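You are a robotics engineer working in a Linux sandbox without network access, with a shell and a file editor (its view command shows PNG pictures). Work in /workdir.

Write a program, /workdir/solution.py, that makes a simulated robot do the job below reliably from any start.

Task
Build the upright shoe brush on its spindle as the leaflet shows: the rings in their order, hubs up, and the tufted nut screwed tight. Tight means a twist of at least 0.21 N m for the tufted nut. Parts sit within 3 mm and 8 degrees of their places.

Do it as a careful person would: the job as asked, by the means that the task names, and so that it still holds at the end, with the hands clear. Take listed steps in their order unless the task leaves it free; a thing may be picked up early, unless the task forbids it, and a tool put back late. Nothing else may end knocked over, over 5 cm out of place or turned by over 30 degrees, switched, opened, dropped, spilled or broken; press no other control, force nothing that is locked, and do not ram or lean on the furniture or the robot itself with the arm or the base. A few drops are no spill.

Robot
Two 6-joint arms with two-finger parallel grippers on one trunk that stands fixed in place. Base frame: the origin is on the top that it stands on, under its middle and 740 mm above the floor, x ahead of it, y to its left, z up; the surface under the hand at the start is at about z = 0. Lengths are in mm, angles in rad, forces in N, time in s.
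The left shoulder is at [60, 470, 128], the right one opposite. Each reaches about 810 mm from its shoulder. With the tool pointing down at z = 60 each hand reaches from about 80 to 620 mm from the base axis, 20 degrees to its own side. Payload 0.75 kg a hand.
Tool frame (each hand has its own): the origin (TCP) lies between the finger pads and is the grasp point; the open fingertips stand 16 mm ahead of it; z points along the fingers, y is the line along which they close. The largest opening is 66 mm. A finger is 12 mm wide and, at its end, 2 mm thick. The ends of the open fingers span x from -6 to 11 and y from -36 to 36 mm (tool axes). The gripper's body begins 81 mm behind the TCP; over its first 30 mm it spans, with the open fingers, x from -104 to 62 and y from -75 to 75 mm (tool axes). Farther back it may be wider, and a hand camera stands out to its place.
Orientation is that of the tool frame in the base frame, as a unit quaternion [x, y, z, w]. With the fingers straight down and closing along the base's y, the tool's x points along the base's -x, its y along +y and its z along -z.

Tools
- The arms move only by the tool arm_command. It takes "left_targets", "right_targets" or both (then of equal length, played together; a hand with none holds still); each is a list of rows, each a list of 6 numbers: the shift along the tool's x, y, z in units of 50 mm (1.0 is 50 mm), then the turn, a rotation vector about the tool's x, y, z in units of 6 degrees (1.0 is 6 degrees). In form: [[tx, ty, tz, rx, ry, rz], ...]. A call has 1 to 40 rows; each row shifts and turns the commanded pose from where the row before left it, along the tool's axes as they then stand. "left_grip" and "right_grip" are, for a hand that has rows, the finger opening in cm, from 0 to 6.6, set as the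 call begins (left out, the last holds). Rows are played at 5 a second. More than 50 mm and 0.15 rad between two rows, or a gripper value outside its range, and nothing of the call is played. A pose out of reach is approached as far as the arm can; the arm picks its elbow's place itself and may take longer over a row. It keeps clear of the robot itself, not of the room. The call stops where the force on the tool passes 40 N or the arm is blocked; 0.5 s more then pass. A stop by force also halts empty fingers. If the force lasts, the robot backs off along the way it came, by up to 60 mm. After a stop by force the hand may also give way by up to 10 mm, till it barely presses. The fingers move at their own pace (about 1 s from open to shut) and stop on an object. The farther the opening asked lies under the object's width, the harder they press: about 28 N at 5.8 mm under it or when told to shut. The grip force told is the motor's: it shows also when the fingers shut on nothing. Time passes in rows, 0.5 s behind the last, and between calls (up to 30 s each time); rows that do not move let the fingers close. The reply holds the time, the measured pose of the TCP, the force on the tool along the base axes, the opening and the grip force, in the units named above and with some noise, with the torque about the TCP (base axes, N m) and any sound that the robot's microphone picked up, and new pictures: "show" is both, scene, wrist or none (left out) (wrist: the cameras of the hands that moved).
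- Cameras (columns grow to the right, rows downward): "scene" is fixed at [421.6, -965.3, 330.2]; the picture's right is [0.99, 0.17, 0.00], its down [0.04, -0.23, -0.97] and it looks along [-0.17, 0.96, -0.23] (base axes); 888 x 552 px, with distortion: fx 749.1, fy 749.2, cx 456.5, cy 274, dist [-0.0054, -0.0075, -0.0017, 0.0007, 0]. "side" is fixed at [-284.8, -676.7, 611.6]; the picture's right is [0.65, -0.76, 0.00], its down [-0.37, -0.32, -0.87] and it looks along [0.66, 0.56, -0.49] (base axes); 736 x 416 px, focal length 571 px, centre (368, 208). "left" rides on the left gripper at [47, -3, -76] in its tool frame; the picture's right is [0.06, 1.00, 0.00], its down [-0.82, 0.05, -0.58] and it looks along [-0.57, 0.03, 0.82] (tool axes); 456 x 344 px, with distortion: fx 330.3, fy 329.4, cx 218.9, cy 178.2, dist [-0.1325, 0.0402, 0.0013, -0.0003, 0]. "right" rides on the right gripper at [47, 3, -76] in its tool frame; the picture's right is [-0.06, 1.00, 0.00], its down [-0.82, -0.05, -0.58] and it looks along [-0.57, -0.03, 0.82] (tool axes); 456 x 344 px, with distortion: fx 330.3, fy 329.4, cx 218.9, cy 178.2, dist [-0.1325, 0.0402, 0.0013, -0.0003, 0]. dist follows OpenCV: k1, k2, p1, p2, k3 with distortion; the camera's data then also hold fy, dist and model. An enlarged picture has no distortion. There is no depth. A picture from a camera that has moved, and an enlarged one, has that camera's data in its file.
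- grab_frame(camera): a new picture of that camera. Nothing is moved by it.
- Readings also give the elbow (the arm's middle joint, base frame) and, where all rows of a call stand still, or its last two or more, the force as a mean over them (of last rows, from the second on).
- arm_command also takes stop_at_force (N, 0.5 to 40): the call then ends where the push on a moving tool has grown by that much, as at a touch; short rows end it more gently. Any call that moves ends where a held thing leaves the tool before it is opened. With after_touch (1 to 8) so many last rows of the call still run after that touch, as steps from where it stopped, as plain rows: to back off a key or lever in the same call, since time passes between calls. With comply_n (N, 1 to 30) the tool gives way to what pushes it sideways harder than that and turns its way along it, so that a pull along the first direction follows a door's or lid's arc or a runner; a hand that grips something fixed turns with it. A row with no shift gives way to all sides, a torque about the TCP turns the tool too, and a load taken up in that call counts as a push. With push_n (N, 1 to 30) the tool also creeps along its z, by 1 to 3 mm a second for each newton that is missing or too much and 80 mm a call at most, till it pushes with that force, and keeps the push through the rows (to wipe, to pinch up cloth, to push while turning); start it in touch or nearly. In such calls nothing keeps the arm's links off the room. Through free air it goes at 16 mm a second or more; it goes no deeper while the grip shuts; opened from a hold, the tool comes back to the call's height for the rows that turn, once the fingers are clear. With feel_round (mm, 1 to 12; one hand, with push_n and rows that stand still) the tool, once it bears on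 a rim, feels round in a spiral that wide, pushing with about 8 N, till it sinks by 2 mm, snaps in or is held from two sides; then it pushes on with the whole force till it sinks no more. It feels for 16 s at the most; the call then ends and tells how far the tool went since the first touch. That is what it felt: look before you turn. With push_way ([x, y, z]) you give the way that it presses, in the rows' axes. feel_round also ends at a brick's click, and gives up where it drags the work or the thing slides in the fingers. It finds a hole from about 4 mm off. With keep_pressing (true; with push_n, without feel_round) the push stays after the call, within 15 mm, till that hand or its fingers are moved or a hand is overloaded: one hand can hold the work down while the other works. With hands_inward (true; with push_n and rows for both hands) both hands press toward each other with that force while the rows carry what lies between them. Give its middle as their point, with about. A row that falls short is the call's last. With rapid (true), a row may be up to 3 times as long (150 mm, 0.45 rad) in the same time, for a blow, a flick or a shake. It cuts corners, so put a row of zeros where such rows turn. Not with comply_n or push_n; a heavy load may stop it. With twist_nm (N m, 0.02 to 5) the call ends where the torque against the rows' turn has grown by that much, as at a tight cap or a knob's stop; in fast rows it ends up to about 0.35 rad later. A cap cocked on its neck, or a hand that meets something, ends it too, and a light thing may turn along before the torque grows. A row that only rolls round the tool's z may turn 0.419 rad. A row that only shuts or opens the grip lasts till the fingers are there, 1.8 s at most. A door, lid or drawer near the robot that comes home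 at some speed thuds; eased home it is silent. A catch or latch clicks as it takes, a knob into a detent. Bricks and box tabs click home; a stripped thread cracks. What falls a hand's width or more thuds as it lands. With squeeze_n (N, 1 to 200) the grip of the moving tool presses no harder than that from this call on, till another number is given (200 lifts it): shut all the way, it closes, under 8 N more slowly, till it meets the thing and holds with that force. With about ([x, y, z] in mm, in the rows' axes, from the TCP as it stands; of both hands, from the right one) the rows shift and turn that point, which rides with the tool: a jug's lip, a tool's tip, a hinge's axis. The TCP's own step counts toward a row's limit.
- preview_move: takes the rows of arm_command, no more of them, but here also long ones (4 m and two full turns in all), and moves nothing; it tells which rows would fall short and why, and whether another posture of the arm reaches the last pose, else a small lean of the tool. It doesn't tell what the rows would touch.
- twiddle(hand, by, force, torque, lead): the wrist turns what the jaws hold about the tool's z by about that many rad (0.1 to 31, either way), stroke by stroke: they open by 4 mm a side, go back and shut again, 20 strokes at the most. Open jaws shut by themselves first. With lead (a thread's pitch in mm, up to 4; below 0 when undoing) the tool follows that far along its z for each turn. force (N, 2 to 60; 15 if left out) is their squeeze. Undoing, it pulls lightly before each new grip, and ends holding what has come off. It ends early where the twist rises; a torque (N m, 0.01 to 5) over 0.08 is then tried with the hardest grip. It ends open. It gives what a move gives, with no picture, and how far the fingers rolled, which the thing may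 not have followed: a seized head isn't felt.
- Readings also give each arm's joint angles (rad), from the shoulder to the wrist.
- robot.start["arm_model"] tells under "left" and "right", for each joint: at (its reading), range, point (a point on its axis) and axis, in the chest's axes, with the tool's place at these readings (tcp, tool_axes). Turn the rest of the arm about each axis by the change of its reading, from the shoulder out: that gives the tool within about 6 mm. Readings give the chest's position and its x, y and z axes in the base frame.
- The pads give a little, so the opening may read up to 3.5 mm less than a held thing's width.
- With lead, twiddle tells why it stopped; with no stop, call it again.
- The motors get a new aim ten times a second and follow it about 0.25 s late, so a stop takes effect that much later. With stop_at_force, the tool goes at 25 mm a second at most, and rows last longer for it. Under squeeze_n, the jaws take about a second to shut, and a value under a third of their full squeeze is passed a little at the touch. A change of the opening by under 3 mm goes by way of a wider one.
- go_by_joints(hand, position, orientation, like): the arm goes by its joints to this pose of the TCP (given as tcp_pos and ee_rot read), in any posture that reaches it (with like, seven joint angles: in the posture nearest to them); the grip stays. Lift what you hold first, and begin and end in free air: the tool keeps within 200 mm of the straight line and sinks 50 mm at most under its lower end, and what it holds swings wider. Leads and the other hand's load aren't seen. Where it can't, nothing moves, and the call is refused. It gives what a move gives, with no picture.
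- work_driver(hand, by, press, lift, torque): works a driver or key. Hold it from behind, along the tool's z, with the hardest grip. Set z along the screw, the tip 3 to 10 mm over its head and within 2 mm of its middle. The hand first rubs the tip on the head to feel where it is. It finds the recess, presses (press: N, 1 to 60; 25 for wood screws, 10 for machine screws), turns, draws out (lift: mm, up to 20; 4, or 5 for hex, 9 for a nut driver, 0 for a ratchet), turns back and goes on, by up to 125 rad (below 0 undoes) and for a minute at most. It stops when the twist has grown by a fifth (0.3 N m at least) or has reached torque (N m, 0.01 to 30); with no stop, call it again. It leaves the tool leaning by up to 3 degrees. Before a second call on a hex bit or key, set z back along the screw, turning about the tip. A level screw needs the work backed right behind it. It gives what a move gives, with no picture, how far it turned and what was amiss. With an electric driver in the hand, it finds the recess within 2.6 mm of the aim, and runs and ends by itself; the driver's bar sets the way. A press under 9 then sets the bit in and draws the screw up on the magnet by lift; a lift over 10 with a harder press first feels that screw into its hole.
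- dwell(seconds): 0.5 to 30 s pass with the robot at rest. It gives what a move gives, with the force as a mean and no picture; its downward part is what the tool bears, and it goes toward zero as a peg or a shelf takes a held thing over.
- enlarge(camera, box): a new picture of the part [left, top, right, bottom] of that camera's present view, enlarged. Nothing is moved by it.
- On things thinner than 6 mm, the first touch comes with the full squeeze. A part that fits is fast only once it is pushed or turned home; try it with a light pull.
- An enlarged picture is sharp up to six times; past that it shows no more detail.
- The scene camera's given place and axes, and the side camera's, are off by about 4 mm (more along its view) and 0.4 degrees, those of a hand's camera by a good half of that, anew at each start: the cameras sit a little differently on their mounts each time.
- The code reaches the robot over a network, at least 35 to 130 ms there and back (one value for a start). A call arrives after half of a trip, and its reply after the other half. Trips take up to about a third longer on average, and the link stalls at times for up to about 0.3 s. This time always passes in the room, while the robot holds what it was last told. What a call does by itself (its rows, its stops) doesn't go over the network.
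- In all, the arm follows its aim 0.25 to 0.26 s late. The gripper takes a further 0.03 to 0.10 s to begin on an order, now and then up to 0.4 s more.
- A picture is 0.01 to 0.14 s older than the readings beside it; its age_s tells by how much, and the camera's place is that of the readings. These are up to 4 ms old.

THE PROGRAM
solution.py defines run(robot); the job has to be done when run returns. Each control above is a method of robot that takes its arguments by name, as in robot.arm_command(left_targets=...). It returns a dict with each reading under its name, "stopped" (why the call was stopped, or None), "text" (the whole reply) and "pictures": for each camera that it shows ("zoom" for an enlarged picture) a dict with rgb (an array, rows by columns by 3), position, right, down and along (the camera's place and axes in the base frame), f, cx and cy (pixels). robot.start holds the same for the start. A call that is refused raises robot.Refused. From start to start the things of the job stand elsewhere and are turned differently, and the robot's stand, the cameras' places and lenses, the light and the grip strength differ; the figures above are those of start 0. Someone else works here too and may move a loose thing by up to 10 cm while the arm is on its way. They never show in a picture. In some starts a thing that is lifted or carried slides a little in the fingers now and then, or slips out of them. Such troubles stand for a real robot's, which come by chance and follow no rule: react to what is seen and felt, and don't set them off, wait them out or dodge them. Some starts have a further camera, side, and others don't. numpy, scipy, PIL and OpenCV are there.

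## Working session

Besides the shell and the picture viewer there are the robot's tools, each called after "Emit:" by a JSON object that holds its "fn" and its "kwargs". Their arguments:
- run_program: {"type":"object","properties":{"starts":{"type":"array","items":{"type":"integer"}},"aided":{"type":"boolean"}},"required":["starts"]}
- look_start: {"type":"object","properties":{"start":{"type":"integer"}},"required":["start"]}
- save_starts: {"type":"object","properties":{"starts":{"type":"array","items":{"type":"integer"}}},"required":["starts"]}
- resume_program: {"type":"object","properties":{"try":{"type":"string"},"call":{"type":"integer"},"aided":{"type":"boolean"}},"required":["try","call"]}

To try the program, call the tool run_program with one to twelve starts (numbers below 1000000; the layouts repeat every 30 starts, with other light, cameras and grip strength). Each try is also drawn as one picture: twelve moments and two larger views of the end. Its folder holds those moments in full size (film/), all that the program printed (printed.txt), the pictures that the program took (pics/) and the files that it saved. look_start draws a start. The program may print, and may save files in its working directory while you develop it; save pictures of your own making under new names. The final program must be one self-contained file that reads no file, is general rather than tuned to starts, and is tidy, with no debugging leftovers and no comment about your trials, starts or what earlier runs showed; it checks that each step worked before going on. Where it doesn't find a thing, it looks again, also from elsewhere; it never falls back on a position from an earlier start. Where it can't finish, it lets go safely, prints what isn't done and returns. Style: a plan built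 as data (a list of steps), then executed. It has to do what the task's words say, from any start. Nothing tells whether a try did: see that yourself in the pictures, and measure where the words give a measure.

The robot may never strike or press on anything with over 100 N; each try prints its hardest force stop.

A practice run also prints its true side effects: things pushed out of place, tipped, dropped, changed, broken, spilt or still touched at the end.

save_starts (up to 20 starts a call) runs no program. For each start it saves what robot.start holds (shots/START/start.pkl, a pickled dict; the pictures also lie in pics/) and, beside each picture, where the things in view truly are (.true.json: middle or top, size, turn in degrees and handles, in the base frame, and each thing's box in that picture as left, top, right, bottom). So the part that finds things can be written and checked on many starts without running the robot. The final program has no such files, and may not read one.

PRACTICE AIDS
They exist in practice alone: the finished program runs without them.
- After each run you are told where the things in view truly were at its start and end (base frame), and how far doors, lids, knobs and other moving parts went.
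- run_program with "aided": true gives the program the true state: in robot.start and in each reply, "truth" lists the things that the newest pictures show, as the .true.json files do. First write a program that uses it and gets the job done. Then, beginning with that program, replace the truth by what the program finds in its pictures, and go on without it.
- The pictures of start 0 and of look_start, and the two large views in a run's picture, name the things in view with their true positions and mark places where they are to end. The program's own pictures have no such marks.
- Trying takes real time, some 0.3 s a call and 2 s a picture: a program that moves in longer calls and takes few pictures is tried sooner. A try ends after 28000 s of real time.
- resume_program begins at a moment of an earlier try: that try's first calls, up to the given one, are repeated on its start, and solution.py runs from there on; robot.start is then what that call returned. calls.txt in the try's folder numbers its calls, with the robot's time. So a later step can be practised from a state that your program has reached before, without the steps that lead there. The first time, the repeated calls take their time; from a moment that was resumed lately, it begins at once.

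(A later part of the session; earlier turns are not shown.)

```bash
cd /workdir && cat src/00_head.py src/10_core.py
```

```text
"""Builds the upright shoe brush on its spindle."""
from collections import namedtuple

import cv2
import numpy as np
from numpy.linalg import norm
from scipy.spatial.transform import Rotation


class Setback(Exception):
    """A step did not work out; the message says what was seen or felt."""


# ---------------------------------------------------------------- geometry

UP = np.array([0.0, 0.0, 1.0])


def turn_z(angle):
    c, s, m = np.cos(angle), np.sin(angle), np.zeros(np.shape(angle) + (3, 3))
    m[..., 0, 0], m[..., 0, 1], m[..., 1, 0], m[..., 1, 1], m[..., 2, 2] = c, -s, s, c, 1
    return m


def turn_y(angle):
    c, s, m = np.cos(angle), np.sin(angle), np.zeros(np.shape(angle) + (3, 3))
    m[..., 0, 0], m[..., 0, 2], m[..., 2, 0], m[..., 2, 2], m[..., 1, 1] = c, s, -s, c, 1
    return m


def turn(vector):
    return Rotation.from_rotvec(vector).as_matrix()


def turn_vector(matrix):
    return Rotation.from_matrix(matrix).as_rotvec()


def unit(vector):
    return vector / norm(vector, axis=-1, keepdims=True)


def wrap(angle, period=360.0):
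    return (angle + period / 2) % period - period / 2


def heading(vector):
    return np.degrees(np.arctan2(vector[1], vector[0]))


def toward(degrees):
    return turn_z(np.radians(degrees))[..., 0]


def at_height(point, z):
    return np.array([point[0], point[1], z], float)


def tool_axes(yaw, lean):
    """Fingers down with the camera toward yaw, then leaned so that the camera comes over them."""
    return turn_z(np.radians(yaw + 180)) @ turn_y(np.radians(180 + lean))


def circle(radius, z, count, start=0.0):
    return toward(start + np.arange(count) * 360 / count) * radius + UP * z


def gap_to_rod(points, a, b, radius):
    a, b = np.asarray(a, float), np.asarray(b, float)
    t = np.clip((points - a) @ (b - a) / ((b - a) @ (b - a)), 0, 1)
    return norm(points - a - t[..., None] * (b - a), axis=-1) - radius


def gap_to_post(points, place, radius, top):
    side, over = norm(points[..., :2] - place[:2], axis=-1) - radius, points[..., 2] - top
    return np.hypot(np.maximum(side, 0), np.maximum(over, 0)) + np.minimum(np.maximum(side, over), 0)


# -------------------------------------------------------------------- arms

UPPER_ARM, FOREARM, HAND, KINK = np.hypot(300, 60), 300.0, 199.7, np.arctan2(60, 300)
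LONGEST_REACH = 600.0
SAG = np.array([0, 2.9, 2.9, 22, 21, 0]) * 1e-3        # rad for each N m of weight
STICTION = np.array([5, 11, 8, 3, 3, 6]) * 1e-3        # rad that a moving joint trails
PINCH = np.array([2.0, 0.0, 13.0])                     # middle of the pads' ends, tool frame
BODY_BALLS = np.array([[0, y, -93, 24] for y in (-56, -28, 0, 28, 56)]
                      + [[47, 0, -80, 17], [-12, 0, -130, 38], [0, 0, -168, 36],
                         [-52, 0, -135, 22], [-84, 0, -123, 33]], float)
FINGER_BALLS = np.array([[2, 0, 7, 7], [1, 2, -8, 11], [0, 6, -30, 18], [0, 9, -55, 26]], float)


class Arm:
    """One arm. 'Read' joints are the motors'; poses are true ones, through the calibration."""

    def __init__(self, robot, side):
        self.robot, self.side, self.sign = robot, side, 1 if side == "right" else -1
        model = robot.start["arm_model"][side]
        self.shoulder = np.array(model["point"][1]) + np.round(robot.start["chest position"])
        self.limits = np.delete(np.array(model["range"]), 2, axis=0)
        self.errors = np.zeros(15)        # joint offsets, base shift, camera shift, camera turn
        self.aim = None                   # commanded pose, None while it is not known
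        self.lead = np.zeros(6)           # what the command must be ahead of the wanted joints
        self.load = None
        self.heard = []
        self.note(robot.start)
        picture = robot.start["pictures"][side]
        position, axes = self.read_pose
        self.mount = axes.T @ (picture["position"] - position), axes.T @ camera_axes(picture)
        self.eye = self.mount[0]

    def chain(self, q):
        """Pivots and axes of the six joints, and the tool's pose."""
        waist = turn_z(self.sign * q[..., 0])
        fore = waist @ turn_y(q[..., 1] + q[..., 2])
        rolled = fore @ turn_z(self.sign * q[..., 3])
        tool = rolled @ turn_y(q[..., 4]) @ turn_z(self.sign * q[..., 5])
        elbow = self.shoulder + (waist @ turn_y(q[..., 1] + KINK))[..., 2] * UPPER_ARM
        wrist = elbow + fore[..., 2] * FOREARM
        pivots = [self.shoulder, self.shoulder, elbow, wrist, wrist, wrist]
        axes = [self.sign * waist[..., 2], waist[..., 1], waist[..., 1],
                self.sign * fore[..., 2], rolled[..., 1], self.sign * tool[..., 2]]
        return pivots, axes, wrist + tool[..., 2] * HAND, tool

    def solve(self, position, axes):
        """Ideal joints for a pose, with the elbow up."""
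        w = position - axes[:, 2] * HAND - self.shoulder
        span = min(norm(w), UPPER_ARM + FOREARM - 0.01)
        waist = np.arctan2(w[1], w[0])
        shoulder = (np.arctan2(np.hypot(w[0], w[1]), w[2]) - KINK
                    - np.arccos((UPPER_ARM ** 2 + span ** 2 - FOREARM ** 2) / (2 * UPPER_ARM * span)))
        elbow = np.arccos((span ** 2 - UPPER_ARM ** 2 - FOREARM ** 2) / (2 * UPPER_ARM * FOREARM)) + KINK
        m = (turn_z(waist) @ turn_y(shoulder + elbow)).T @ axes
        return np.array([self.sign * waist, shoulder, elbow, self.sign * np.arctan2(m[1, 2], m[0, 2]),
                         np.arccos(np.clip(m[2, 2], -1, 1)), self.sign * np.arctan2(m[2, 1], -m[2, 0])])

    def joints_for(self, position, axes, reach=LONGEST_REACH):
        """Read joints at which the tool truly has this pose; None if there are none."""
        position = position - self.errors[6:9]
        if not 110 < norm(position - axes[:, 2] * HAND - self.shoulder) < reach:
            return None
        q = self.solve(position, axes) - self.errors[:6]
        inside = np.all(q > self.limits[:, 0] + 0.04) and np.all(q < self.limits[:, 1] - 0.04)
        return q if inside and q[4] > 0.15 and abs(q[3]) < 2.2 else None

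    def pose(self, q=None):
        position, axes = self.chain((self.q if q is None else q) + self.errors[:6])[2:]
        return position + self.errors[6:9], axes

    def point(self, in_tool):
        position, axes = self.pose()
        return position + axes @ in_tool

    def camera_in_tool(self):
        return self.eye + self.errors[9:12], turn(self.errors[12:15]) @ self.mount[1]

    def sag(self, q):
        pivots, axes, _, tool = self.chain(q)
        shoulder, elbow, wrist = pivots[1:4]
        masses = [(1, 0.79, shoulder + (elbow - shoulder) * 0.68), (2, 0.73, elbow + (wrist - elbow) * 0.62),
                  (4, 0.12, wrist + tool[:, 2] * 47), (5, 0.6, wrist + tool @ [-24, 0, 108])]
        moments = [sum(kg * (c - pivots[j]) for link, kg, c in masses if link >= j) for j in range(6)]
        return SAG * np.sum(np.cross(moments, -UP * 9.81e-3) * axes, axis=1)

    def balls(self, q, opening):
        """Centres and radii of balls that cover fingers (the first eight), hand, load and arm."""
        pivots, _, position, axes = self.chain(np.atleast_2d(q) + self.errors[:6])
        finger = FINGER_BALLS + [0, opening / 2, 0, 0]
        hand = [finger, finger * [1, -1, 1, 1], BODY_BALLS] + ([self.load.balls()] if self.load else [])
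        hand = np.vstack(hand)
        elbow, wrist = pivots[2][:, None], pivots[3][:, None]
        centres = [position[:, None] + hand[:, :3] @ axes.transpose(0, 2, 1),
                   wrist + (elbow - wrist) * np.linspace(0, 1, 7)[:, None],
                   elbow + (self.shoulder - elbow) * np.linspace(0.2, 1, 5)[:, None]]
        return np.concatenate(centres, axis=1) + self.errors[6:9], np.r_[hand[:, 3], [42.0] * 12]

    def note(self, reply):
        side = self.side
        self.read_pose = (np.array(reply[side + "_tcp_pos"]),
                          Rotation.from_quat(reply[side + "_ee_rot"]).as_matrix())
        self.q = self.solve(*self.read_pose)
        self.opening, self.squeeze = reply[side + "_grip_width"], reply[side + "_grip_force"]
        self.twist = reply[side + "_ft_torque"][2]
        self.stopped = reply["stopped"]
        if reply.get("heard"):
            self.heard.append(str(reply["heard"]))
        if self.stopped or "out of reach" in reply["text"]:
            self.aim = None
        return reply

    def swing(self, q):
        """Go through free air by the joints. Tells whether the robot took the move."""
        position, axes = self.chain(q - self.sag(q))[2:]
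        try:
            reply = self.robot.go_by_joints(hand=self.side, position=position.tolist(),
                                            orientation=Rotation.from_matrix(axes).as_quat().tolist(),
                                            like=np.insert(q, 2, 0).tolist())
        except self.robot.Refused:
            return False
        self.aim, self.lead = (position, axes), np.zeros(6)
        self.note(reply)
        return not self.stopped

    def play(self, commands, grip=None, **options):
        """Send joint commands as rows, split where a row would be too long."""
        position, axes = self.aim or self.read_pose
        rows = []
        for q in commands:
            target, target_axes = self.chain(q)[2:]
            shift, spin = target - position, turn_vector(axes.T @ target_axes)
            count = int(max(norm(shift) / 48, norm(spin) / 0.145)) + 1
            for _ in range(count):
                rows.append(np.r_[axes.T @ shift / count / 50, np.degrees(spin) / count / 6].tolist())
                axes = axes @ turn(spin / count)
            position, axes = target, target_axes
        self.aim = position, axes
        return self.send(rows, grip, **options)

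    def send(self, rows, grip=None, **options):
        if grip is not None:
            options[self.side + "_grip"] = float(grip) / 10
        for first in range(0, len(rows), 40):
            reply = self.note(self.robot.arm_command(**{self.side + "_targets": rows[first:first + 40]},
                                                     **options))
            if self.stopped:
                break
        return reply

    def grip(self, opening, **options):
        self.send([[0.0] * 6], opening, **options)

    def roll(self, degrees, per_row=23.0, **options):
        count = int(abs(degrees) / per_row) + 1
        position, axes = self.aim or self.read_pose
        self.aim = position, axes @ turn_z(np.radians(degrees))
        self.send([[0, 0, 0, 0, 0, float(degrees) / count / 6]] * count, **options)

    def need(self, position, axes):
        q = self.joints_for(position, axes, LONGEST_REACH + 4)
        if q is None:
            raise Setback("the %s hand cannot reach %s" % (self.side, np.round(position)))
        return q

    def settle(self, position, axes, onward=-UP, within=0.6, tries=4, **options):
        """Come to rest on a pose, each joint against its friction, ready to move onward."""
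        q = self.need(position, axes)
        way = np.where(self.solve(position + onward * 5, axes) - self.solve(position, axes) < -1e-5, -1, 1)
        self.lead = STICTION * way
        for attempt in range(tries):
            command = q - self.sag(q) + self.lead
            back = command - way * (2 * STICTION + 0.006)
            self.play([back, back, command], **options)
            miss = self.point(PINCH) - position - axes @ PINCH
            self.lead = self.lead + np.clip(q - self.q, -0.02, 0.02) * (0.6 if attempt else 0.9)
            if norm(miss[:2]) < within and abs(miss[2]) < 2 * within:
                break
        return miss

    def glide(self, poses, **options):
        """Follow true poses with the present lead."""
        joints = [self.need(position, axes) for position, axes in poses]
        return self.play([q - self.sag(q) + self.lead for q in joints], **options)

    def slide(self, poses, **options):
        """Follow true poses, with the lead turned to the way in which each joint goes."""
        commands, last = [], self.q
        for position, axes in poses:
            q = self.need(position, axes)
            moves = np.abs(q - last) > 0.004
            self.lead = np.where(moves, STICTION * np.sign(q - last), self.lead)
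            last = np.where(moves, q, last)
            commands.append(q - self.sag(q) + self.lead)
        return self.play(commands, **options)


def line(start, end, axes, step):
    count = int(norm(end - start) / step) + 1
    return [(start + (end - start) * (i + 1) / count, axes) for i in range(count)]


# ---------------------------------------------------------------- pictures

def camera_axes(picture):
    axes = np.column_stack([picture["right"], picture["down"], picture["along"]])
    return Rotation.from_matrix(axes).as_matrix()


class View:
    """A hand camera's picture without distortion, with the joints at which it was taken."""

    def __init__(self, arm, picture):
        self.arm, self.f, self.centre = arm, picture["f"], np.array([picture["cx"], picture["cy"]])
        self.rgb = np.ascontiguousarray(picture["rgb"])
        if "dist" in picture:
            lens = np.array([[self.f, 0, picture["cx"]], [0, picture["fy"], picture["cy"]], [0, 0, 1]])
            ideal = lens.copy()
            ideal[1, 1] = self.f
            self.rgb = cv2.undistort(self.rgb, lens, np.array(picture["dist"], float), None, ideal)
        axes = camera_axes(picture) @ arm.mount[1].T
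        self.q = arm.solve(picture["position"] - axes @ arm.mount[0], axes)
        self.soft = cv2.GaussianBlur(np.sqrt(self.rgb.astype(np.float32) + 8), (0, 0), 0.9)
        down, right = np.gradient(self.soft, axis=(0, 1))
        xx, yy, xy = (np.sum(a * b, axis=2) for a, b in ((right, right), (down, down), (right, down)))
        self.grain = np.dstack([xx - yy, 2 * xy]) / (xx + yy + 3 * np.percentile(xx + yy, 35) + 0.008)[..., None]
        self.grain = self.grain.astype(np.float32)   # edge directions, their angles doubled
        self.update()

    def update(self):
        """Place the camera by the arm's present calibration."""
        self.tool = self.arm.pose(self.q)
        shift, axes = self.arm.camera_in_tool()
        self.position, self.axes = self.tool[0] + self.tool[1] @ shift, self.tool[1] @ axes

    def local(self, points):
        return (points - self.position) @ self.axes

    def pixel(self, points):
        local = self.local(points)
        return self.centre + self.f * local[..., :2] / np.maximum(local[..., 2:], 1.0)

    def on_level(self, pixel, z):
        ray = self.axes @ np.r_[(np.asarray(pixel) - self.centre) / self.f, 1]
        return self.position + ray * (z - self.position[2]) / min(ray[2], -1e-3)

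    def scale(self, point):
        """Pixels for each mm at a point."""
        return self.f / max(self.local(point)[2], 1.0)

    def shows(self, pixels, border=1):
        size = np.array(self.rgb.shape[1::-1])
        return np.all((pixels >= border) & (pixels <= size - 1 - border), axis=-1)

    def sample(self, pixels, image=None):
        image = self.soft if image is None else image
        flat = np.clip(pixels.reshape(-1, 2), -9, 9999).astype(np.float32)
        padded = np.resize(flat, (-(-len(flat) // 1024), 1024, 2))
        values = cv2.remap(image, padded, None, cv2.INTER_LINEAR, borderMode=cv2.BORDER_REPLICATE)
        return values.reshape(-1, *image.shape[2:])[:len(flat)].reshape(pixels.shape[:-1] + image.shape[2:])


def wide_view(arm):
    return View(arm, arm.robot.grab_frame(camera=arm.side)["pictures"][arm.side])


def close_view(arm, point, radius):
    """An enlarged picture of what lies within a radius of a point."""
    lens = arm.robot.start["pictures"][arm.side]
    size = np.array(lens["rgb"].shape[1::-1])
    (position, axes), (shift, spin) = arm.pose(), arm.camera_in_tool()
    local = (point - position - axes @ shift) @ (axes @ spin)
    depth = max(local[2], 30.0)
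    half = size * np.clip(lens["f"] * radius / depth / size[1], 1 / 12, 1 / 2)
    middle = np.clip([lens["cx"], lens["cy"]] + lens["f"] * local[:2] / depth, half, size - half)
    box = np.round(np.r_[middle - half, middle + half]).astype(int).tolist()
    return View(arm, arm.robot.enlarge(camera=arm.side, box=box)["pictures"]["zoom"])
```

```bash
cd /workdir && cat src/20_room.py src/30_see.py src/40_calib.py
```

```text
# ---------------------------------------------------------------- the room

Kind = namedtuple("Kind", "name radius shoulder height face")   # face: radius of the flat top
SPINDLE = Kind("spindle", 58.0, 14.0, 199.0, 3.0)
COLLAR = Kind("drive collar", 20.0, 14.0, 14.0, 20.0)
STIFF = Kind("stiff ring", 27.0, 13.0, 23.0, 12.0)
FIBRE = Kind("fibre ring", 27.0, 13.0, 23.0, 12.0)
SOFT = Kind("soft ring", 27.0, 13.0, 23.0, 12.0)
WASHER = Kind("clamp washer", 16.0, 11.0, 11.0, 16.0)
NUT = Kind("tufted nut", 15.0, 15.5, 31.0, 15.0)
SEAT = 26.0                               # top of the spindle's boss
LEAFLET_WIDTH, LEAFLET_HEIGHT, LEAFLET_LEAN = 420.0, 265.0, np.radians(33)


class Thing:
    """A part or the spindle: the middle of its foot, and the heading of its hexagon's flats."""

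    def __init__(self, kind, place):
        self.kind, self.place, self.yaw = kind, at_height(place, 0), None
        self.sightings = []
        self.hold = None                  # its foot and axes in the tool frame, while it is held

    def balls(self):
        foot, axes = self.hold
        centres = circle(self.kind.radius - 8, 8, 8) @ axes.T + foot
        return np.column_stack([centres, [8.0] * 8])

    def gap(self, points):
        kind = self.kind
        return np.minimum(gap_to_post(points, self.place, kind.radius, kind.shoulder),
                          gap_to_post(points, self.place, max(kind.face, 7), kind.height))


class Room:
    """What stands where, and ways through it."""

    def __init__(self, robot):
        self.arms = [Arm(robot, "left"), Arm(robot, "right")]
        self.things = []                  # those that stand on the table
        self.stack = []                   # those that sit on the spindle
        self.spindle = None
        self.leaflet = None               # its front left corner, and the heading of its back
        self.walls = np.array([np.inf, np.inf])   # ahead and to the left
        self.records = []                 # groups of sightings, each of one thing at one place

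    def other(self, arm):
        return self.arms[arm is self.arms[0]]

    def clearance(self, arm, q, opening, ignore=(), alone=False):
        """For each row of joints, the gap of each of the arm's balls to the nearest obstacle."""
        centres, radii = arm.balls(q, opening)
        other = self.other(arm)
        gaps = [gap_to_rod(centres, [0, 0, 90], [-200, 0, 600], 22), gap_to_post(centres, UP * 0, 52, 105),
                gap_to_post(centres, other.shoulder, 85, 170)]
        gaps += [thing.gap(centres) for thing in self.things if thing not in ignore]
        gaps.append(np.min(self.walls - centres[..., :2], axis=-1))
        if self.leaflet:
            back, left, z = np.moveaxis((centres - self.leaflet[0]) @ turn_z(np.radians(self.leaflet[1])), -1, 0)
            face = z * np.sin(LEAFLET_LEAN) - back * np.cos(LEAFLET_LEAN)
            gaps.append(np.max([left, -left - LEAFLET_WIDTH, face, z - LEAFLET_HEIGHT], axis=0))
        if not alone:
            theirs, their_radii = other.balls(other.q, other.opening)
            gaps.append(np.min(norm(centres[:, :, None] - theirs[0], axis=-1) - their_radii, axis=-1) - 10)
        gaps = np.min(gaps, axis=0)
        gaps[:, :-8] = np.minimum(gaps[:, :-8], gap_to_post(centres[:, :-8], arm.shoulder, 70, 170))
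        return gaps - radii

    def free_way(self, arm, ends, margin):
        """Tells whether the joint line through these postures keeps clear."""
        legs = [np.linspace(a, b, int(np.abs(b - a)[:5].max() / 0.04 + abs(b - a)[5] / 0.2) + 2)
                for a, b in zip(ends, ends[1:])]
        q = np.vstack(legs)
        centres, radii = arm.balls(q, arm.opening)
        gaps = np.minimum(self.clearance(arm, q, arm.opening), centres[..., 2] - radii)
        from_ends = [gaps[i] - 2 + 0.15 * norm(centres - centres[i], axis=-1) for i in (0, -1)]
        return np.all(gaps > np.minimum(margin, np.minimum(*from_ends)))

    def find_way(self, arm, goal):
        chance = np.random.default_rng(1)
        for margin in (40, 25, 15):
            if self.free_way(arm, [arm.q, goal], margin):
                return [goal]
            for spread in np.linspace(0.1, 1, 150):
                shares = [[0.5], [0.1, 0.9], [0.1], [0.9]][chance.integers(4)]
                detour = spread * (np.array([0, -0.7, 0.1, 0, 0.3, 0]) + chance.normal(0, 0.35, 6))
                vias = [np.clip(arm.q + (goal - arm.q) * share + detour, arm.limits[:, 0] + 0.1,
                                arm.limits[:, 1] - 0.1) for share in shares]
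                if all(q[2] > 0.5 and q[4] > 0.3 for q in vias) and self.free_way(arm, [arm.q, *vias, goal], margin):
                    return vias + [goal]
        raise Setback("the %s arm has no free way" % arm.side)

    def travel(self, arm, goal, grip=None):
        """Take an arm to a posture, round whatever is in the way."""
        if arm.aim is None:
            arm.swing(arm.q)
        commands, last = [], arm.q
        for via in self.find_way(arm, goal):
            positions, axes = arm.pose(np.linspace(last, via, 21))
            steps = norm(np.diff(positions, axis=0), axis=1) / 46
            turns = norm(turn_vector(axes[:-1].transpose(0, 2, 1) @ axes[1:]), axis=1) / 0.14
            effort = np.r_[0, np.cumsum(np.maximum(steps, turns) + 1e-6)]
            shares = np.interp(np.linspace(0, effort[-1], int(effort[-1]) + 2)[1:], effort, np.linspace(0, 1, 21))
            arm.lead = STICTION * np.clip((via - last) / 0.01, -1, 1)
            joints = [last + (via - last) * share for share in shares] + [via]
            commands += [q - arm.sag(q) + arm.lead for q in joints]
            last = via
        arm.play(commands, grip)
        if not arm.stopped and np.abs(arm.q - goal).max() > 0.05:
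            arm.swing(goal)


# ------------------------------------------------- spotting things from afar

FINGER_CORNERS = np.array([[14.6, 33, -2], [8.8, 33, 16.1], [-1.6, 33, 16.4], [-5.3, 33, -5]])   # when open
Sighting = namedtuple("Sighting", "kind arm q local z doubt height_doubt")   # a point of known height


def tints(rgb):
    """Log of green over red and of green over blue, and brightness, all against the table's."""
    logs = np.log(cv2.GaussianBlur(rgb, (0, 0), 1.0).astype(np.float32) + 6)
    tint = np.dstack([logs[..., 1] - logs[..., 0], logs[..., 1] - logs[..., 2], logs[..., 1]])
    green = (tint[..., 0] > 0.1) & (tint[..., 1] > 0) & (tint[..., 0] + tint[..., 1] > 0.28)
    return tint - (np.median(tint[green], axis=0) if green.mean() > 0.02 else np.float32([0.28, 0.2, 4.8]))


def is_table(tint):
    return (tint[..., 0] > -0.15) & (tint[..., 1] > -0.22)


def unshaded(view, pixels):
    """Tells which pixels lie in the picture and beside the open fingers."""
    free = np.ones(view.rgb.shape[:2], np.float32)
    for side in (-1, 1):
        a, b, c, d = view.pixel(view.tool[0] + (FINGER_CORNERS * [1, side, 1]) @ view.tool[1].T)
        cv2.fillPoly(free, [np.int32([b + unit(a - b) * 500, b, c, c + unit(d - c) * 500])], 0)
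    return view.shows(pixels) * view.sample(pixels, cv2.erode(free, np.ones((7, 7))))


def plan_grid(middle, half, cell):
    ticks = np.arange(-round(half / cell), round(half / cell) + 1) * cell
    x, y = np.meshgrid(ticks, ticks)
    return middle + np.dstack([x, y, 0 * x])


def name_spot(radius, rim, core):
    """The kind of a round thing, from its size and the tints of its rim and middle."""
    if radius == SPINDLE.radius:
        return SPINDLE
    if radius == STIFF.radius:
        return SOFT if rim[0] < -0.65 else FIBRE if rim[1] > 0.05 else STIFF if rim[2] < -0.5 else None
    if rim[1] > 0.1:
        return WASHER if radius == WASHER.radius or rim[1] > 0.35 else None
    if rim[0] < -0.45 or rim[2] < -0.55:
        return None
    return NUT if core[2] > rim[2] + 0.03 else COLLAR if radius == COLLAR.radius else None


def spot_things(view, cell=1.5):
    """Finds round things on the green table, in a plan drawn from one picture."""
    plan = plan_grid(view.on_level(view.centre, 13), view.position[2] * 0.85, cell)
    pixels = view.pixel(plan)
    tint, seen = view.sample(pixels, tints(view.rgb)), unshaded(view, pixels)
    blue = (tint[..., 1] < -0.24) & (tint[..., 0] > -0.13)
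    other = ~is_table(tint) & ~blue
    offsets = np.hypot(*np.mgrid[-48:49, -48:49]) * cell

    def share(mask, inner, outer, least=0.75):
        band = np.float32((offsets >= inner) & (offsets < outer))
        hits, visible = (cv2.filter2D(image, -1, band / band.sum(), borderType=cv2.BORDER_CONSTANT)
                         for image in (seen * mask, seen))
        return hits / np.maximum(visible, least)

    radii = [SPINDLE.radius, STIFF.radius, COLLAR.radius, WASHER.radius]
    scores = np.array([share(blue, 35, 57, 0.5) + share(~blue, 61, 70, 0.5) - 1]
                      + [share(other, r * 0.55, r) + share(~other, r + 2, r + 9) - 1 for r in radii[1:]])
    spots = []
    while scores.max() > 0.65:
        size, row, column = np.unravel_index(scores.argmax(), scores.shape)
        distance = norm(plan - plan[row, column], axis=-1)
        rim = tint[(distance > radii[size] * 0.6) & (distance < radii[size] - 2) & (seen > 0.5)]
        kind = name_spot(radii[size], np.median(rim, axis=0), np.median(tint[distance < 5], axis=0))
        if kind:
            spots.append(sharpen_spot(view, kind, pixels[row, column]))
        scores[:, distance < radii[size] + 12] = 0
    return [spot for spot in spots if spot]


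def sharpen_spot(view, kind, pixel):
    """Turns a rough spot into a sighting, if the edges there are those of its kind."""
    guess = at_height(view.on_level(pixel, kind.shoulder), 0)
    step = 1 / view.scale(guess)
    outline = outline_of(kind, view.position - guess)
    if kind.radius == STIFF.radius:
        outline = np.vstack([outline, round_edge(26, 12)])
    fit = fit_outline(view, outline, guess, np.eye(3), plan_grid(0, 6, step), (0, 20, 40), FLAT)
    if fit.support < 0.3 or not view.shows(view.pixel(fit.place + UP * kind.shoulder), 14):
        return None
    z = kind.shoulder if kind in (SPINDLE, NUT) else kind.height
    return Sighting(kind, view.arm, view.q, view.local(fit.place + UP * z), z, step * (3 if kind in (SPINDLE, NUT) else 0.6), np.inf)


def map_table(room, views, cell=4.0):
    """Finds the walls and the leaflet from where the table's green ends."""
    plan = plan_grid(np.array([250.0, 0, 0]), 700, cell)
    green = np.zeros(plan.shape[:2], bool)
    for view in views:
        view.update()
        pixels = view.pixel(plan)
        green |= (unshaded(view, pixels) > 0.99) & is_table(view.sample(pixels, tints(view.rgb)))
    room.walls = np.array([plan[0, green.sum(axis=0) > 20, 0].max(), plan[green.sum(axis=1) > 20, 0, 1].max()])
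    tries = []
    for angle in range(-25, 16):
        back, left, _ = np.moveaxis(plan_grid(0, 380, cell) @ turn_z(np.radians(angle)), -1, 0)
        inside = (back > 0) & (back < 150) & (left < 0) & (left > -350)
        border = (back > -30) & (back < 150) & (left < 30) & (left > -350) & ~inside
        score = cv2.filter2D(np.float32(green), -1, border / border.sum() - inside / inside.sum())
        score[(plan[..., 0] > room.walls[0] - 120) | (np.abs(plan[..., 1]) > 400)] = 0
        tries.append((score.max(), angle, plan.reshape(-1, 3)[score.argmax()]))
    score, angle, corner = max(tries)
    if score < 0.7:
        raise Setback("the leaflet was not found")
    room.leaflet = corner, angle


# ------------------------------------------------------- measuring by edges

BORE, SHAFT = 12.6, 12.0                  # across the flats
FLAT = (5, 5, 1e-3, 1e-5, 1e-5, 0.2)      # how far a fit may shift (mm) and turn (rad) an outline
LEVEL = (5, 5, 5, 1e-5, 1e-5, 0.2)
SHIFTED = (5, 5, 5, 1e-5, 1e-5, 1e-5)
LOOSE = (5, 5, 5, 0.1, 0.1, 0.2)
ANY_YAW = np.arange(-30, 30, 7.5)
Fit = namedtuple("Fit", "place axes support")


def round_edge(radius, z, count=48):
    """Outlines are rows of a point on an edge and the edge's direction there."""
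    return np.hstack([circle(radius, z, count), circle(1, 0, count, 90)])


def flat_edges(across, z, sides=6, count=6):
    middles = round_edge(across / 2, z, sides)
    reach = 0.75 * across / 2 * np.tan(np.pi / sides)
    return np.vstack([middles + np.pad(middles[:, 3:] * s, ((0, 0), (0, 3)))
                      for s in np.linspace(-reach, reach, count)])


def outline_of(kind, eye):
    """The edges of a thing that show from a point, both in the thing's own frame."""
    if kind is SPINDLE:
        foot = round_edge(kind.radius, 0, 72)
        facing = np.sum(foot[:, :3] * (eye - foot[:, :3]), axis=1) > 0
        return np.vstack([foot[facing], round_edge(57.7, kind.shoulder, 72)[~facing], round_edge(22.6, SEAT, 36)])
    if kind is not NUT:
        return np.vstack([round_edge(kind.face, kind.height), flat_edges(BORE, kind.height)])
    foot, sight = flat_edges(29.5, 0, 12, 5), unit(eye - UP * kind.shoulder)
    across = unit(np.cross(UP, sight))
    axes = np.array([across, np.cross(sight, across), sight])
    dome = (round_edge(15, 0).reshape(-1, 2, 3) @ axes).reshape(-1, 6) + [0, 0, kind.shoulder, 0, 0, 0]
    facing = np.sum(np.cross(foot[:, 3:], UP) * (eye - foot[:, :3]), axis=1) > 0
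    return np.vstack([foot[facing], dome[dome[:, 2] >= kind.shoulder - 0.1]])


def edge_pixels(view, outline, places, axes):
    """Where an outline falls in a picture, and the direction across its edges there."""
    points = outline[:, :3] @ axes.T
    middle = places.reshape(-1, 3).mean(axis=0) + points
    along = unit(view.pixel(middle + outline[:, 3:] @ axes.T * 0.1) - view.pixel(middle))
    return view.pixel(places[..., None, :] + points), along[:, ::-1] * [1, -1]


def edge_support(view, outline, places, axes):
    """For each place and point, near 1 where the picture has an edge that runs the same way."""
    pixels, across = edge_pixels(view, outline, places, axes)
    doubled = np.column_stack([across[:, 0] ** 2 - across[:, 1] ** 2, 2 * across[:, 0] * across[:, 1]])
    return np.sum(view.sample(pixels, view.grain) * doubled, axis=-1) * view.shows(pixels)


def edge_offsets(view, pixels, across, reach):
    """How far across each point the nearest strong edge lies, in pixels."""
    ticks = np.arange(-reach - 1, reach + 1.1, 0.5)
    profile = view.sample(pixels[:, None] + across[:, None] * ticks[:, None])
    slope = norm(profile[:, 2:] - profile[:, :-2], axis=-1)
    before, middle, after, ticks = slope[:, :-2], slope[:, 1:-1], slope[:, 2:], ticks[2:-2]
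    merit = np.sqrt(middle) * (middle > before) * (middle >= after) * np.exp(-(ticks / reach) ** 2)
    best = np.arange(len(pixels)), merit.argmax(axis=1)
    shift = 0.25 * (after - before)[best] / np.maximum((2 * middle - before - after)[best], 1e-6)
    return np.where(merit[best] > 0, ticks[best[1]] + shift, 99.0)


def fit_outline(view, outline, place, axes, shifts, yaws, slack):
    """Tries an outline at shifts and yaws from a guess, then draws the best try onto the edges."""
    places = place + np.reshape(shifts, (-1, 3))
    turned = axes @ turn_z(np.radians(yaws))
    scores = np.array([edge_support(view, outline, places, each).mean(axis=1) for each in turned])
    yaw, shift = np.unravel_index(scores.argmax(), scores.shape)
    place, axes, moved = places[shift], turned[yaw], np.zeros(6)
    stiffness = 1 / np.square(slack)
    for reach in (5, 4, 3, 2, 2):
        pixels, across = edge_pixels(view, outline, place, axes)
        offsets = edge_offsets(view, pixels, across, reach)
        trust = np.clip(edge_support(view, outline, place, axes), 0.1 if reach > 3 else 0, 1)
        weights = trust * view.shows(pixels, 4) / (1 + (3 * offsets / reach) ** 2) ** 2
        nudged = [edge_pixels(view, outline, place + d[:3], turn(d[3:]) @ axes)[0] for d in np.eye(6) * 1e-3]
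        slopes = np.sum((nudged - pixels) * across, axis=-1) * 1e3
        step = np.linalg.solve(slopes * weights @ slopes.T + np.diag(stiffness),
                               slopes @ (weights * offsets) - stiffness * moved)
        place, axes, moved = place + step[:3], turn(step[3:]) @ axes, moved + step
    return Fit(place, axes, np.mean(trust * (np.abs(offsets) < 1.2)))


# ------------------------------------------------------------- calibration

USUAL_ERRORS = np.r_[np.radians([0.8, 0.6, 0.7, 2.8, 2, 2.8]), 4, 3, 3, 0.6, 0.6, 0.6, np.radians([0.3] * 3)]


def find_eye(arm, views):
    """Places an arm's camera on its hand by where the open fingertips show."""
    finger = np.vstack([np.hstack([np.linspace(a, b, 12)[2:-2], np.tile(unit(b - a), (8, 1))])
                        for a, b in zip(FINGER_CORNERS, FINGER_CORNERS[1:])])
    outline = np.vstack([finger, finger * [1, -1, 1, 1, -1, 1]])
    shifts = np.array([plan_grid(UP * z, 6, 0.6) for z in range(-12, 13, 2)])
    fits = [(view, fit_outline(view, outline, *view.tool, shifts @ view.axes.T, [0], SHIFTED)) for view in views]
    arm.eye = np.median([(view.position - fit.place) @ fit.axes for view, fit in fits], axis=0)
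    return [((view.position - fit.place) @ fit.axes,fit.support) for view, fit in fits]


def locate(sightings, arms):
    """For each sighting: where its ray meets its level, and how far off that level it seemed."""
    found = np.zeros((len(sightings), 3))
    for arm in arms:
        own = [i for i, sighting in enumerate(sightings) if sighting.arm is arm]
        if own:
            q, local, z = (np.array([getattr(sightings[i], name) for i in own]) for name in ("q", "local", "z"))
            (position, axes), (shift, spin) = arm.pose(q), arm.camera_in_tool()
            eye, ray = position + axes @ shift, np.einsum("nij,nj->ni", axes @ spin, local)
            found[own] = eye + ray * ((z - eye[:, 2]) / ray[:, 2])[:, None]
            found[own, 2] = eye[:, 2] + ray[:, 2] - z
    return found


def calibrate(arms, groups, tolerances):
    """Adjusts both arms' errors until the sightings within each group agree with one another."""
    sightings = [sighting for group in groups for sighting in group]
    owner = np.repeat(np.arange(len(groups)), [len(group) for group in groups])
    first, second = np.nonzero(np.triu(owner[:, None] == owner, 1))
    doubt, height_doubt = np.array([(s.doubt, s.height_doubt) for s in sightings]).T
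    pair_doubt = doubt[first] * doubt[second] * np.sqrt(np.bincount(owner, doubt ** -2)[owner[first]])

    def misfit(errors):
        for arm, own in zip(arms, errors.reshape(2, -1)):
            arm.errors = own
        found = locate(sightings, arms)
        return np.r_[(found[first] - found[second])[:, :2].T.ravel(), found[:, 2]]

    errors, usual = np.concatenate([arm.errors for arm in arms]), np.tile(USUAL_ERRORS, 2)
    for tolerance in tolerances:
        now = misfit(errors)
        apart = norm(now[:2 * len(first)].reshape(2, -1), axis=0)
        pairs = 1 / pair_doubt / (1 + (apart / (tolerance + 3 * np.hypot(doubt[first], doubt[second]))) ** 2)
        heights = 1 / height_doubt / (1 + (now[2 * len(first):] / (tolerance + 3 * height_doubt)) ** 2)
        weights = np.r_[pairs, pairs, heights] / (1 + tolerance / 4)
        slopes = np.array([misfit(errors + d) - now for d in np.diag(usual) * 1e-3]) * 1e3 * weights
        errors = errors - usual * np.linalg.solve(slopes @ slopes.T + np.eye(len(usual)),
                                                  slopes @ (now * weights) + errors / usual)
    misfit(errors)


def gather(sightings, arms, count):
    """Sorts sightings of one kind into at most so many groups, the best attested first."""
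    groups = []
    while sightings and len(groups) < count:
        places = locate(sightings, arms)[:, :2]
        near = norm(places[:, None] - places, axis=-1) < 12
        chosen = near[np.argmax(near.sum(axis=1) + np.linspace(0, 0.5, len(places)))]
        groups.append([s for s, inside in zip(sightings, chosen) if inside])
        sightings = [s for s, inside in zip(sightings, chosen) if not inside]
    return groups
```

```bash
cd /workdir && cat dev/off.py dev/x_close.py dev/t_cal.py dev/mont.py dev/t_geo.py; ls runs | tail -40
```

```text
# offline helpers: loads src as one module namespace
import glob,pickle,json,os,sys
_src=''.join(open(f).read() for f in sorted(glob.glob('/workdir/src/*.py')))
open('/workdir/dev/_all.py','w').write(_src)
sys.path.insert(0,'/workdir/dev')
from _all import *
import _all as S
from mont import mont
np.set_printoptions(precision=2,suppress=True,linewidth=200)
class Fake:
    class Refused(Exception):pass
    def __init__(s,n=0): s.start=pickle.load(open(f'/workdir/shots/{n if n<40 else n%30}/start.pkl','rb'))
def truth(n): return json.load(open(f'/workdir/shots/{n%30}/pics/000_scene.true.json'))['things']
def pic(f):
    p=json.load(open(f[:-4]+'.json'));p={k:(np.array(v) if isinstance(v,list) else v) for k,v in p.items()}
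    p['rgb']=cv2.imread(f)[:,:,::-1].copy();return p
def load(run):
    "room + views of a run folder"
    rb=Fake(0);rb.start=pickle.load(open(f'{run}/start.pkl','rb'))
    rb.start['pictures']={s:pic(f'{run}/pics/000_{s}.png') for s in('left','right')}
    room=Room(rb);room.robot=rb
    return room
def wides(run,room):
    out=[]
    for f in sorted(glob.glob(f'{run}/pics/*_left.png')+glob.glob(f'{run}/pics/*_right.png'),key=lambda f:int(os.path.basename(f).split('_')[0])):
        if '000_' in f:continue
        v=View(room.arms['right' in os.path.basename(f)],pic(f));v.file=f;out.append(v)
    return out
K=[SPINDLE,COLLAR,STIFF,FIBRE,STIFF,SOFT,FIBRE,SOFT,WASHER,NUT]
from scipy.optimize import least_squares
def truecal(room,S_,C):
    "calibrate with known xy for each sighting"
    for arm in room.arms:
        own=[i for i,s in enumerate(S_) if s.arm is arm];ss=[S_[i] for i in own];w=1/np.hypot([s.doubt for s in ss],.3);h=1/np.array([s.height_doubt for s in ss])
        def f(e):
            arm.errors=e*USUAL_ERRORS;L=locate(ss,[arm]);return np.r_[((L[:,:2]-C[own])*w[:,None]).ravel(),L[:,2]*h,e*.7]
        f(least_squares(f,arm.errors/USUAL_ERRORS,loss='soft_l1').x)
def draw(view,outline,place,axes,img=None,k=1,col=(0,255,255)):
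    if img is None: img=cv2.resize(view.rgb[:,:,::-1],None,fx=k,fy=k,interpolation=cv2.INTER_CUBIC)
    for p in (edge_pixels(view,outline,place,axes)[0]+.5)*k-.5: cv2.circle(img,(int(round(p[0]*16)),int(round(p[1]*16))),12,col,-1,cv2.LINE_AA,4)
    return img
def zooms(run,room):
    LOG,PICS=pickle.load(open(run+'/log.pkl','rb'));out=[]
    for f,(side,name,place,z) in zip(sorted(glob.glob(run+'/pics/*zoom.png'),key=lambda f:int(os.path.basename(f).split('_')[0])),PICS):
        v=View(room.arms[side=='right'],pic(f));v.file,v.name,v.guess,v.z=f,name,place,z;out.append(v)
    return out
def cal(run):
    room=load(run)
    if not os.path.exists(run+'/err.pkl'):
        S_=[s for v in wides(run,room)[:12] for s in spot_things(v)]
        calibrate(room.arms,[[s for s in S_ if s.kind is k] for k in set(K)],[60,50,40,30,20,12,8,4,2,1,0]);pickle.dump([a.errors for a in room.arms],open(run+'/err.pkl','wb'))
    for a,e in zip(room.arms,pickle.load(open(run+'/err.pkl','rb'))):a.errors,a.eye=e
    return room

import pickle,time
LOG=[];PICS=[]
SURVEY={'left':[(320,300,20),(200,300,20),(280,220,140),(240,100,180),(280,340,180),(240,380,180)],
        'right':[(320,-300,-20),(200,-260,0),(320,-180,-60),(360,-380,-100),(200,-380,-160),(40,-180,-140)]}
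_send=Arm.send
def send(self,rows,grip=None,**k):
    r=_send(self,rows,grip,**k)
    LOG.append(dict(side=self.side,t=r['time_s'],n=len(rows),cmd=self.solve(*self.aim) if self.aim else None,q=self.q,tag=TAG[0],stopped=r['stopped']))
    return r
Arm.send=send;TAG=['']
def run(robot):
  try:
    room=Room(robot);views=[]
    for arm in room.arms:
        arm.play([arm.q+np.array([0,-.3,0,0,.15,0])*s for s in (.33,.66,1)]);arm.aim=None
    def park(arm): room.travel(arm,arm.need(np.array([240,-arm.sign*400,320.]),tool_axes(180,15)))
    for arm in room.arms:
        x,y,yaw=SURVEY[arm.side][0]
        room.travel(arm,arm.need(np.array([x,y,320.]),tool_axes(yaw,15)))
    for arm in room.arms:
        for x,y,yaw in SURVEY[arm.side]:
            room.travel(arm,arm.need(np.array([x,y,320.]),tool_axes(yaw,15)));views.append(wide_view(arm))
    park(room.arms[1])
    S_=[s for v in views for s in spot_things(v)]
    KK={SPINDLE:1,COLLAR:1,STIFF:2,FIBRE:2,SOFT:2,WASHER:1,NUT:1}
    calibrate(room.arms,[[s for s in S_ if s.kind is k] for k in KK],[60,50,40,30,20,12,8,4,2,1,0])
    for k,n in KK.items():
        for g in gather([s for s in S_ if s.kind is k],room.arms,n):
            t=Thing(k,np.median(locate(g,room.arms),axis=0));room.things.append(t)
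    map_table(room,views);print(len(room.things),room.leaflet,room.walls)
    def best(arm,t,P,lean,back=0):
        out=[]
        for yaw in range(0,360,20):
            R=tool_axes(yaw,lean);q=arm.joints_for(P-R@PINCH-toward(yaw)*back,R,590)
            if q is None:continue
            c=room.clearance(arm,q,66).min()
            if c>12:out.append((np.abs(q-arm.q).max()*.3+abs(q[3])-min(c,40)/20,yaw,q,P-R@PINCH-toward(yaw)*back,R))
        return min(out) if out else None
    for arm in room.arms:
        for t in room.things:
            mine=norm(t.place-arm.shoulder)<norm(t.place-room.other(arm).shoulder)
            if t.kind is SPINDLE: jobs=[(300,28,70,100,62),(225,28,0,190,14),(275,0,0,195,25)] if mine else [(300,28,70,100,62)]
            elif not mine: continue
            elif t.kind is NUT: jobs=[(60,0,0,12,28)]
            else: jobs=[(t.kind.height+40,28,0,t.kind.height,30)]
            for z,lean,back,zl,rad in jobs:
                b=best(arm,t,t.place+UP*z,lean,back)
                if not b:print('none',arm.side,t.kind.name,z);continue
                TAG[0]='travel'
                try: room.travel(arm,b[2])
                except Setback as e: print(e,t.kind.name);continue
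                TAG[0]='settle';LOG.append(dict(tag='goal',q=b[2],side=arm.side));arm.settle(b[3],b[4])
                close_view(arm,t.place+UP*zl,rad);PICS.append((arm.side,t.kind.name,t.place,z))
        TAG[0]='travel';park(arm)
  finally:
    pickle.dump({k:v for k,v in robot.start.items() if k!='pictures'},open('start.pkl','wb'));pickle.dump((LOG,PICS),open('log.pkl','wb'))
from off import *
import time
res={k:[] for k in K};ims=[]
for run in sorted(glob.glob('../runs/019_*')+glob.glob('../runs/020_*')):
    n=int(run.split('start')[1]);T=truth(n);room=load(run)
    C=np.array([t['centre'][:2] for t in T[:10]]);W=wides(run,room);ey=[]
    for a in room.arms:
        r=find_eye(a,[v for v in W if v.arm is a]);ey+=[(a.eye-a.mount[0]).round(1),np.std([x[0] for x in r],axis=0).max().round(2),min(x[1] for x in r).round(1)]
    for v in W:v.update()
    S_=[s for v in W for s in spot_things(v)]
    calibrate(room.arms,[[s for s in S_ if s.kind is k] for k in set(K)],[60,50,40,30,20,12,8,4,2,1,0])
    pickle.dump([(a.errors,a.eye) for a in room.arms],open(run+'/err.pkl','wb'))
    P=locate(S_,room.arms)[:,:2];d=norm(P[:,None]-C,axis=-1);i=d.argmin(1);e=P-C[i];ok=(d.min(1)<20)&np.array([K[j] is s.kind for j,s in zip(i,S_)])
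    print(n,'sd',e[ok].std(0),np.bincount(i[ok],minlength=10),*ey)
    for j in np.where(~ok)[0]:print('   false',S_[j].kind.name,P[j],d[j].min().round())
    for j in np.where(ok)[0]:res[S_[j].kind].append(norm(e[j]-np.median(e[ok&(i==i[j])],axis=0)))
for k in res:print(k.name,np.percentile(res[k],[50,80,95,100]))
import sys,cv2,numpy as np,os
def mont(files,out,cols=3,w=640,label=True):
    ims=[]
    for f in files:
        im=cv2.imread(f) if isinstance(f,str) else f
        h=int(im.shape[0]*w/im.shape[1])
        im=cv2.resize(im,(w,h),interpolation=cv2.INTER_AREA if w<im.shape[1] else cv2.INTER_CUBIC)
        if label and isinstance(f,str): cv2.putText(im,os.path.basename(f)[:-4],(4,16),0,0.5,(0,255,255),1)
        ims.append(im)
    H=max(i.shape[0] for i in ims)
    ims=[np.pad(i,((0,H-i.shape[0]),(0,0),(0,0))) for i in ims]
    while len(ims)%cols: ims.append(np.zeros_like(ims[0]))
    cv2.imwrite(out,np.vstack([np.hstack(ims[i:i+cols]) for i in range(0,len(ims),cols)]))
if __name__=='__main__':
    mont(sys.argv[4:],sys.argv[1],int(sys.argv[2]),int(sys.argv[3]))
from off import *
KN={k.name:k for k in K}
rows=[];ims=[];SP=[]
for run in sorted(glob.glob('../runs/020_*')):
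    n=int(run.split('start')[1]);T=truth(n);C=np.array([t['centre'][:2] for t in T[:10]])
    room=cal(run);Z=zooms(run,room);W=wides(run,room)
    S_=[s for v in W for s in spot_things(v) if s.kind not in(SPINDLE,NUT)]
    F=[]
    for v in Z:
        k=KN[v.name]
        if k is SPINDLE:continue
        o=outline_of(k,v.position-v.guess)
        f=fit_outline(v,o,v.guess,np.eye(3),plan_grid(0,9,2/v.scale(v.guess)),ANY_YAW if k is not NUT else(-10,0,10),LEVEL)
        if f.support<.75 or k is NUT:
            im=draw(v,o,f.place,f.axes);cv2.putText(im,'%d %.2f %.1f'%(n,f.support,f.place[2]),(5,25),0,.8,(255,255,0),2);ims.append(im)
        if f.support>.5:
            F.append((v,k,v.local(f.place+UP*k.height),v.axes.T@f.axes,f.support))
            if k is not NUT:S_.append(Sighting(k,v.arm,v.q,F[-1][2],k.height,.15,np.inf))
    i=norm(locate(S_,room.arms)[:,None,:2]-C,axis=-1).argmin(1);truecal(room,S_,C[i])
    pickle.dump([a.errors for a in room.arms],open(run+'/terr.pkl','wb'))
    for v,k,loc,ax,sup in F:
        v.update();P=v.position+v.axes@loc;j=norm(C-P[:2],axis=1).argmin();A=v.axes@ax
        pl=at_height(v.on_level(v.pixel(P),k.height),0)
        def scan(fn,vals):
            out=[]
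            for r in vals:
                px,ac=edge_pixels(v,fn(r),pl,A);out.append(np.median(norm(v.sample(px+ac*.5)-v.sample(px-ac*.5),axis=-1)))
            return vals[np.argmax(out)]
        r=scan(lambda r:round_edge(r,k.height),k.face+np.arange(-1,1,.02));b=scan(lambda r:flat_edges(r,k.height),np.arange(12.2,13.6,.02))
        rows.append((K.index(k),sup,P[2]-k.height,wrap(heading(A[:,0])-T[j]['yaw'],60 if k is not NUT else 30),r,b,*(P[:2]-C[j])))
R=np.array(rows)
for i in np.unique(R[:,0]):r=R[R[:,0]==i];print(K[int(i)].name,len(r),np.median(r[:,1:],axis=0),r[:,1:].std(0))
mont(ims,'../view/a.png',5,300)
002_start1
004_start7
005_start0
006_start4
007_start4
008_start4
009_start4
010_start4
011_start4
012_start4
013_start4
014_start4
015_start4
016_start4
017_start4
018_start4
019_start0
019_start1
019_start11
019_start13
019_start19
019_start21
019_start25
019_start27
019_start3
019_start5
019_start7
019_start8
020_start10
020_start12
020_start19
020_start2
020_start27
020_start3
020_start6
020_start7
021_start7
022_start3
022_start7
```

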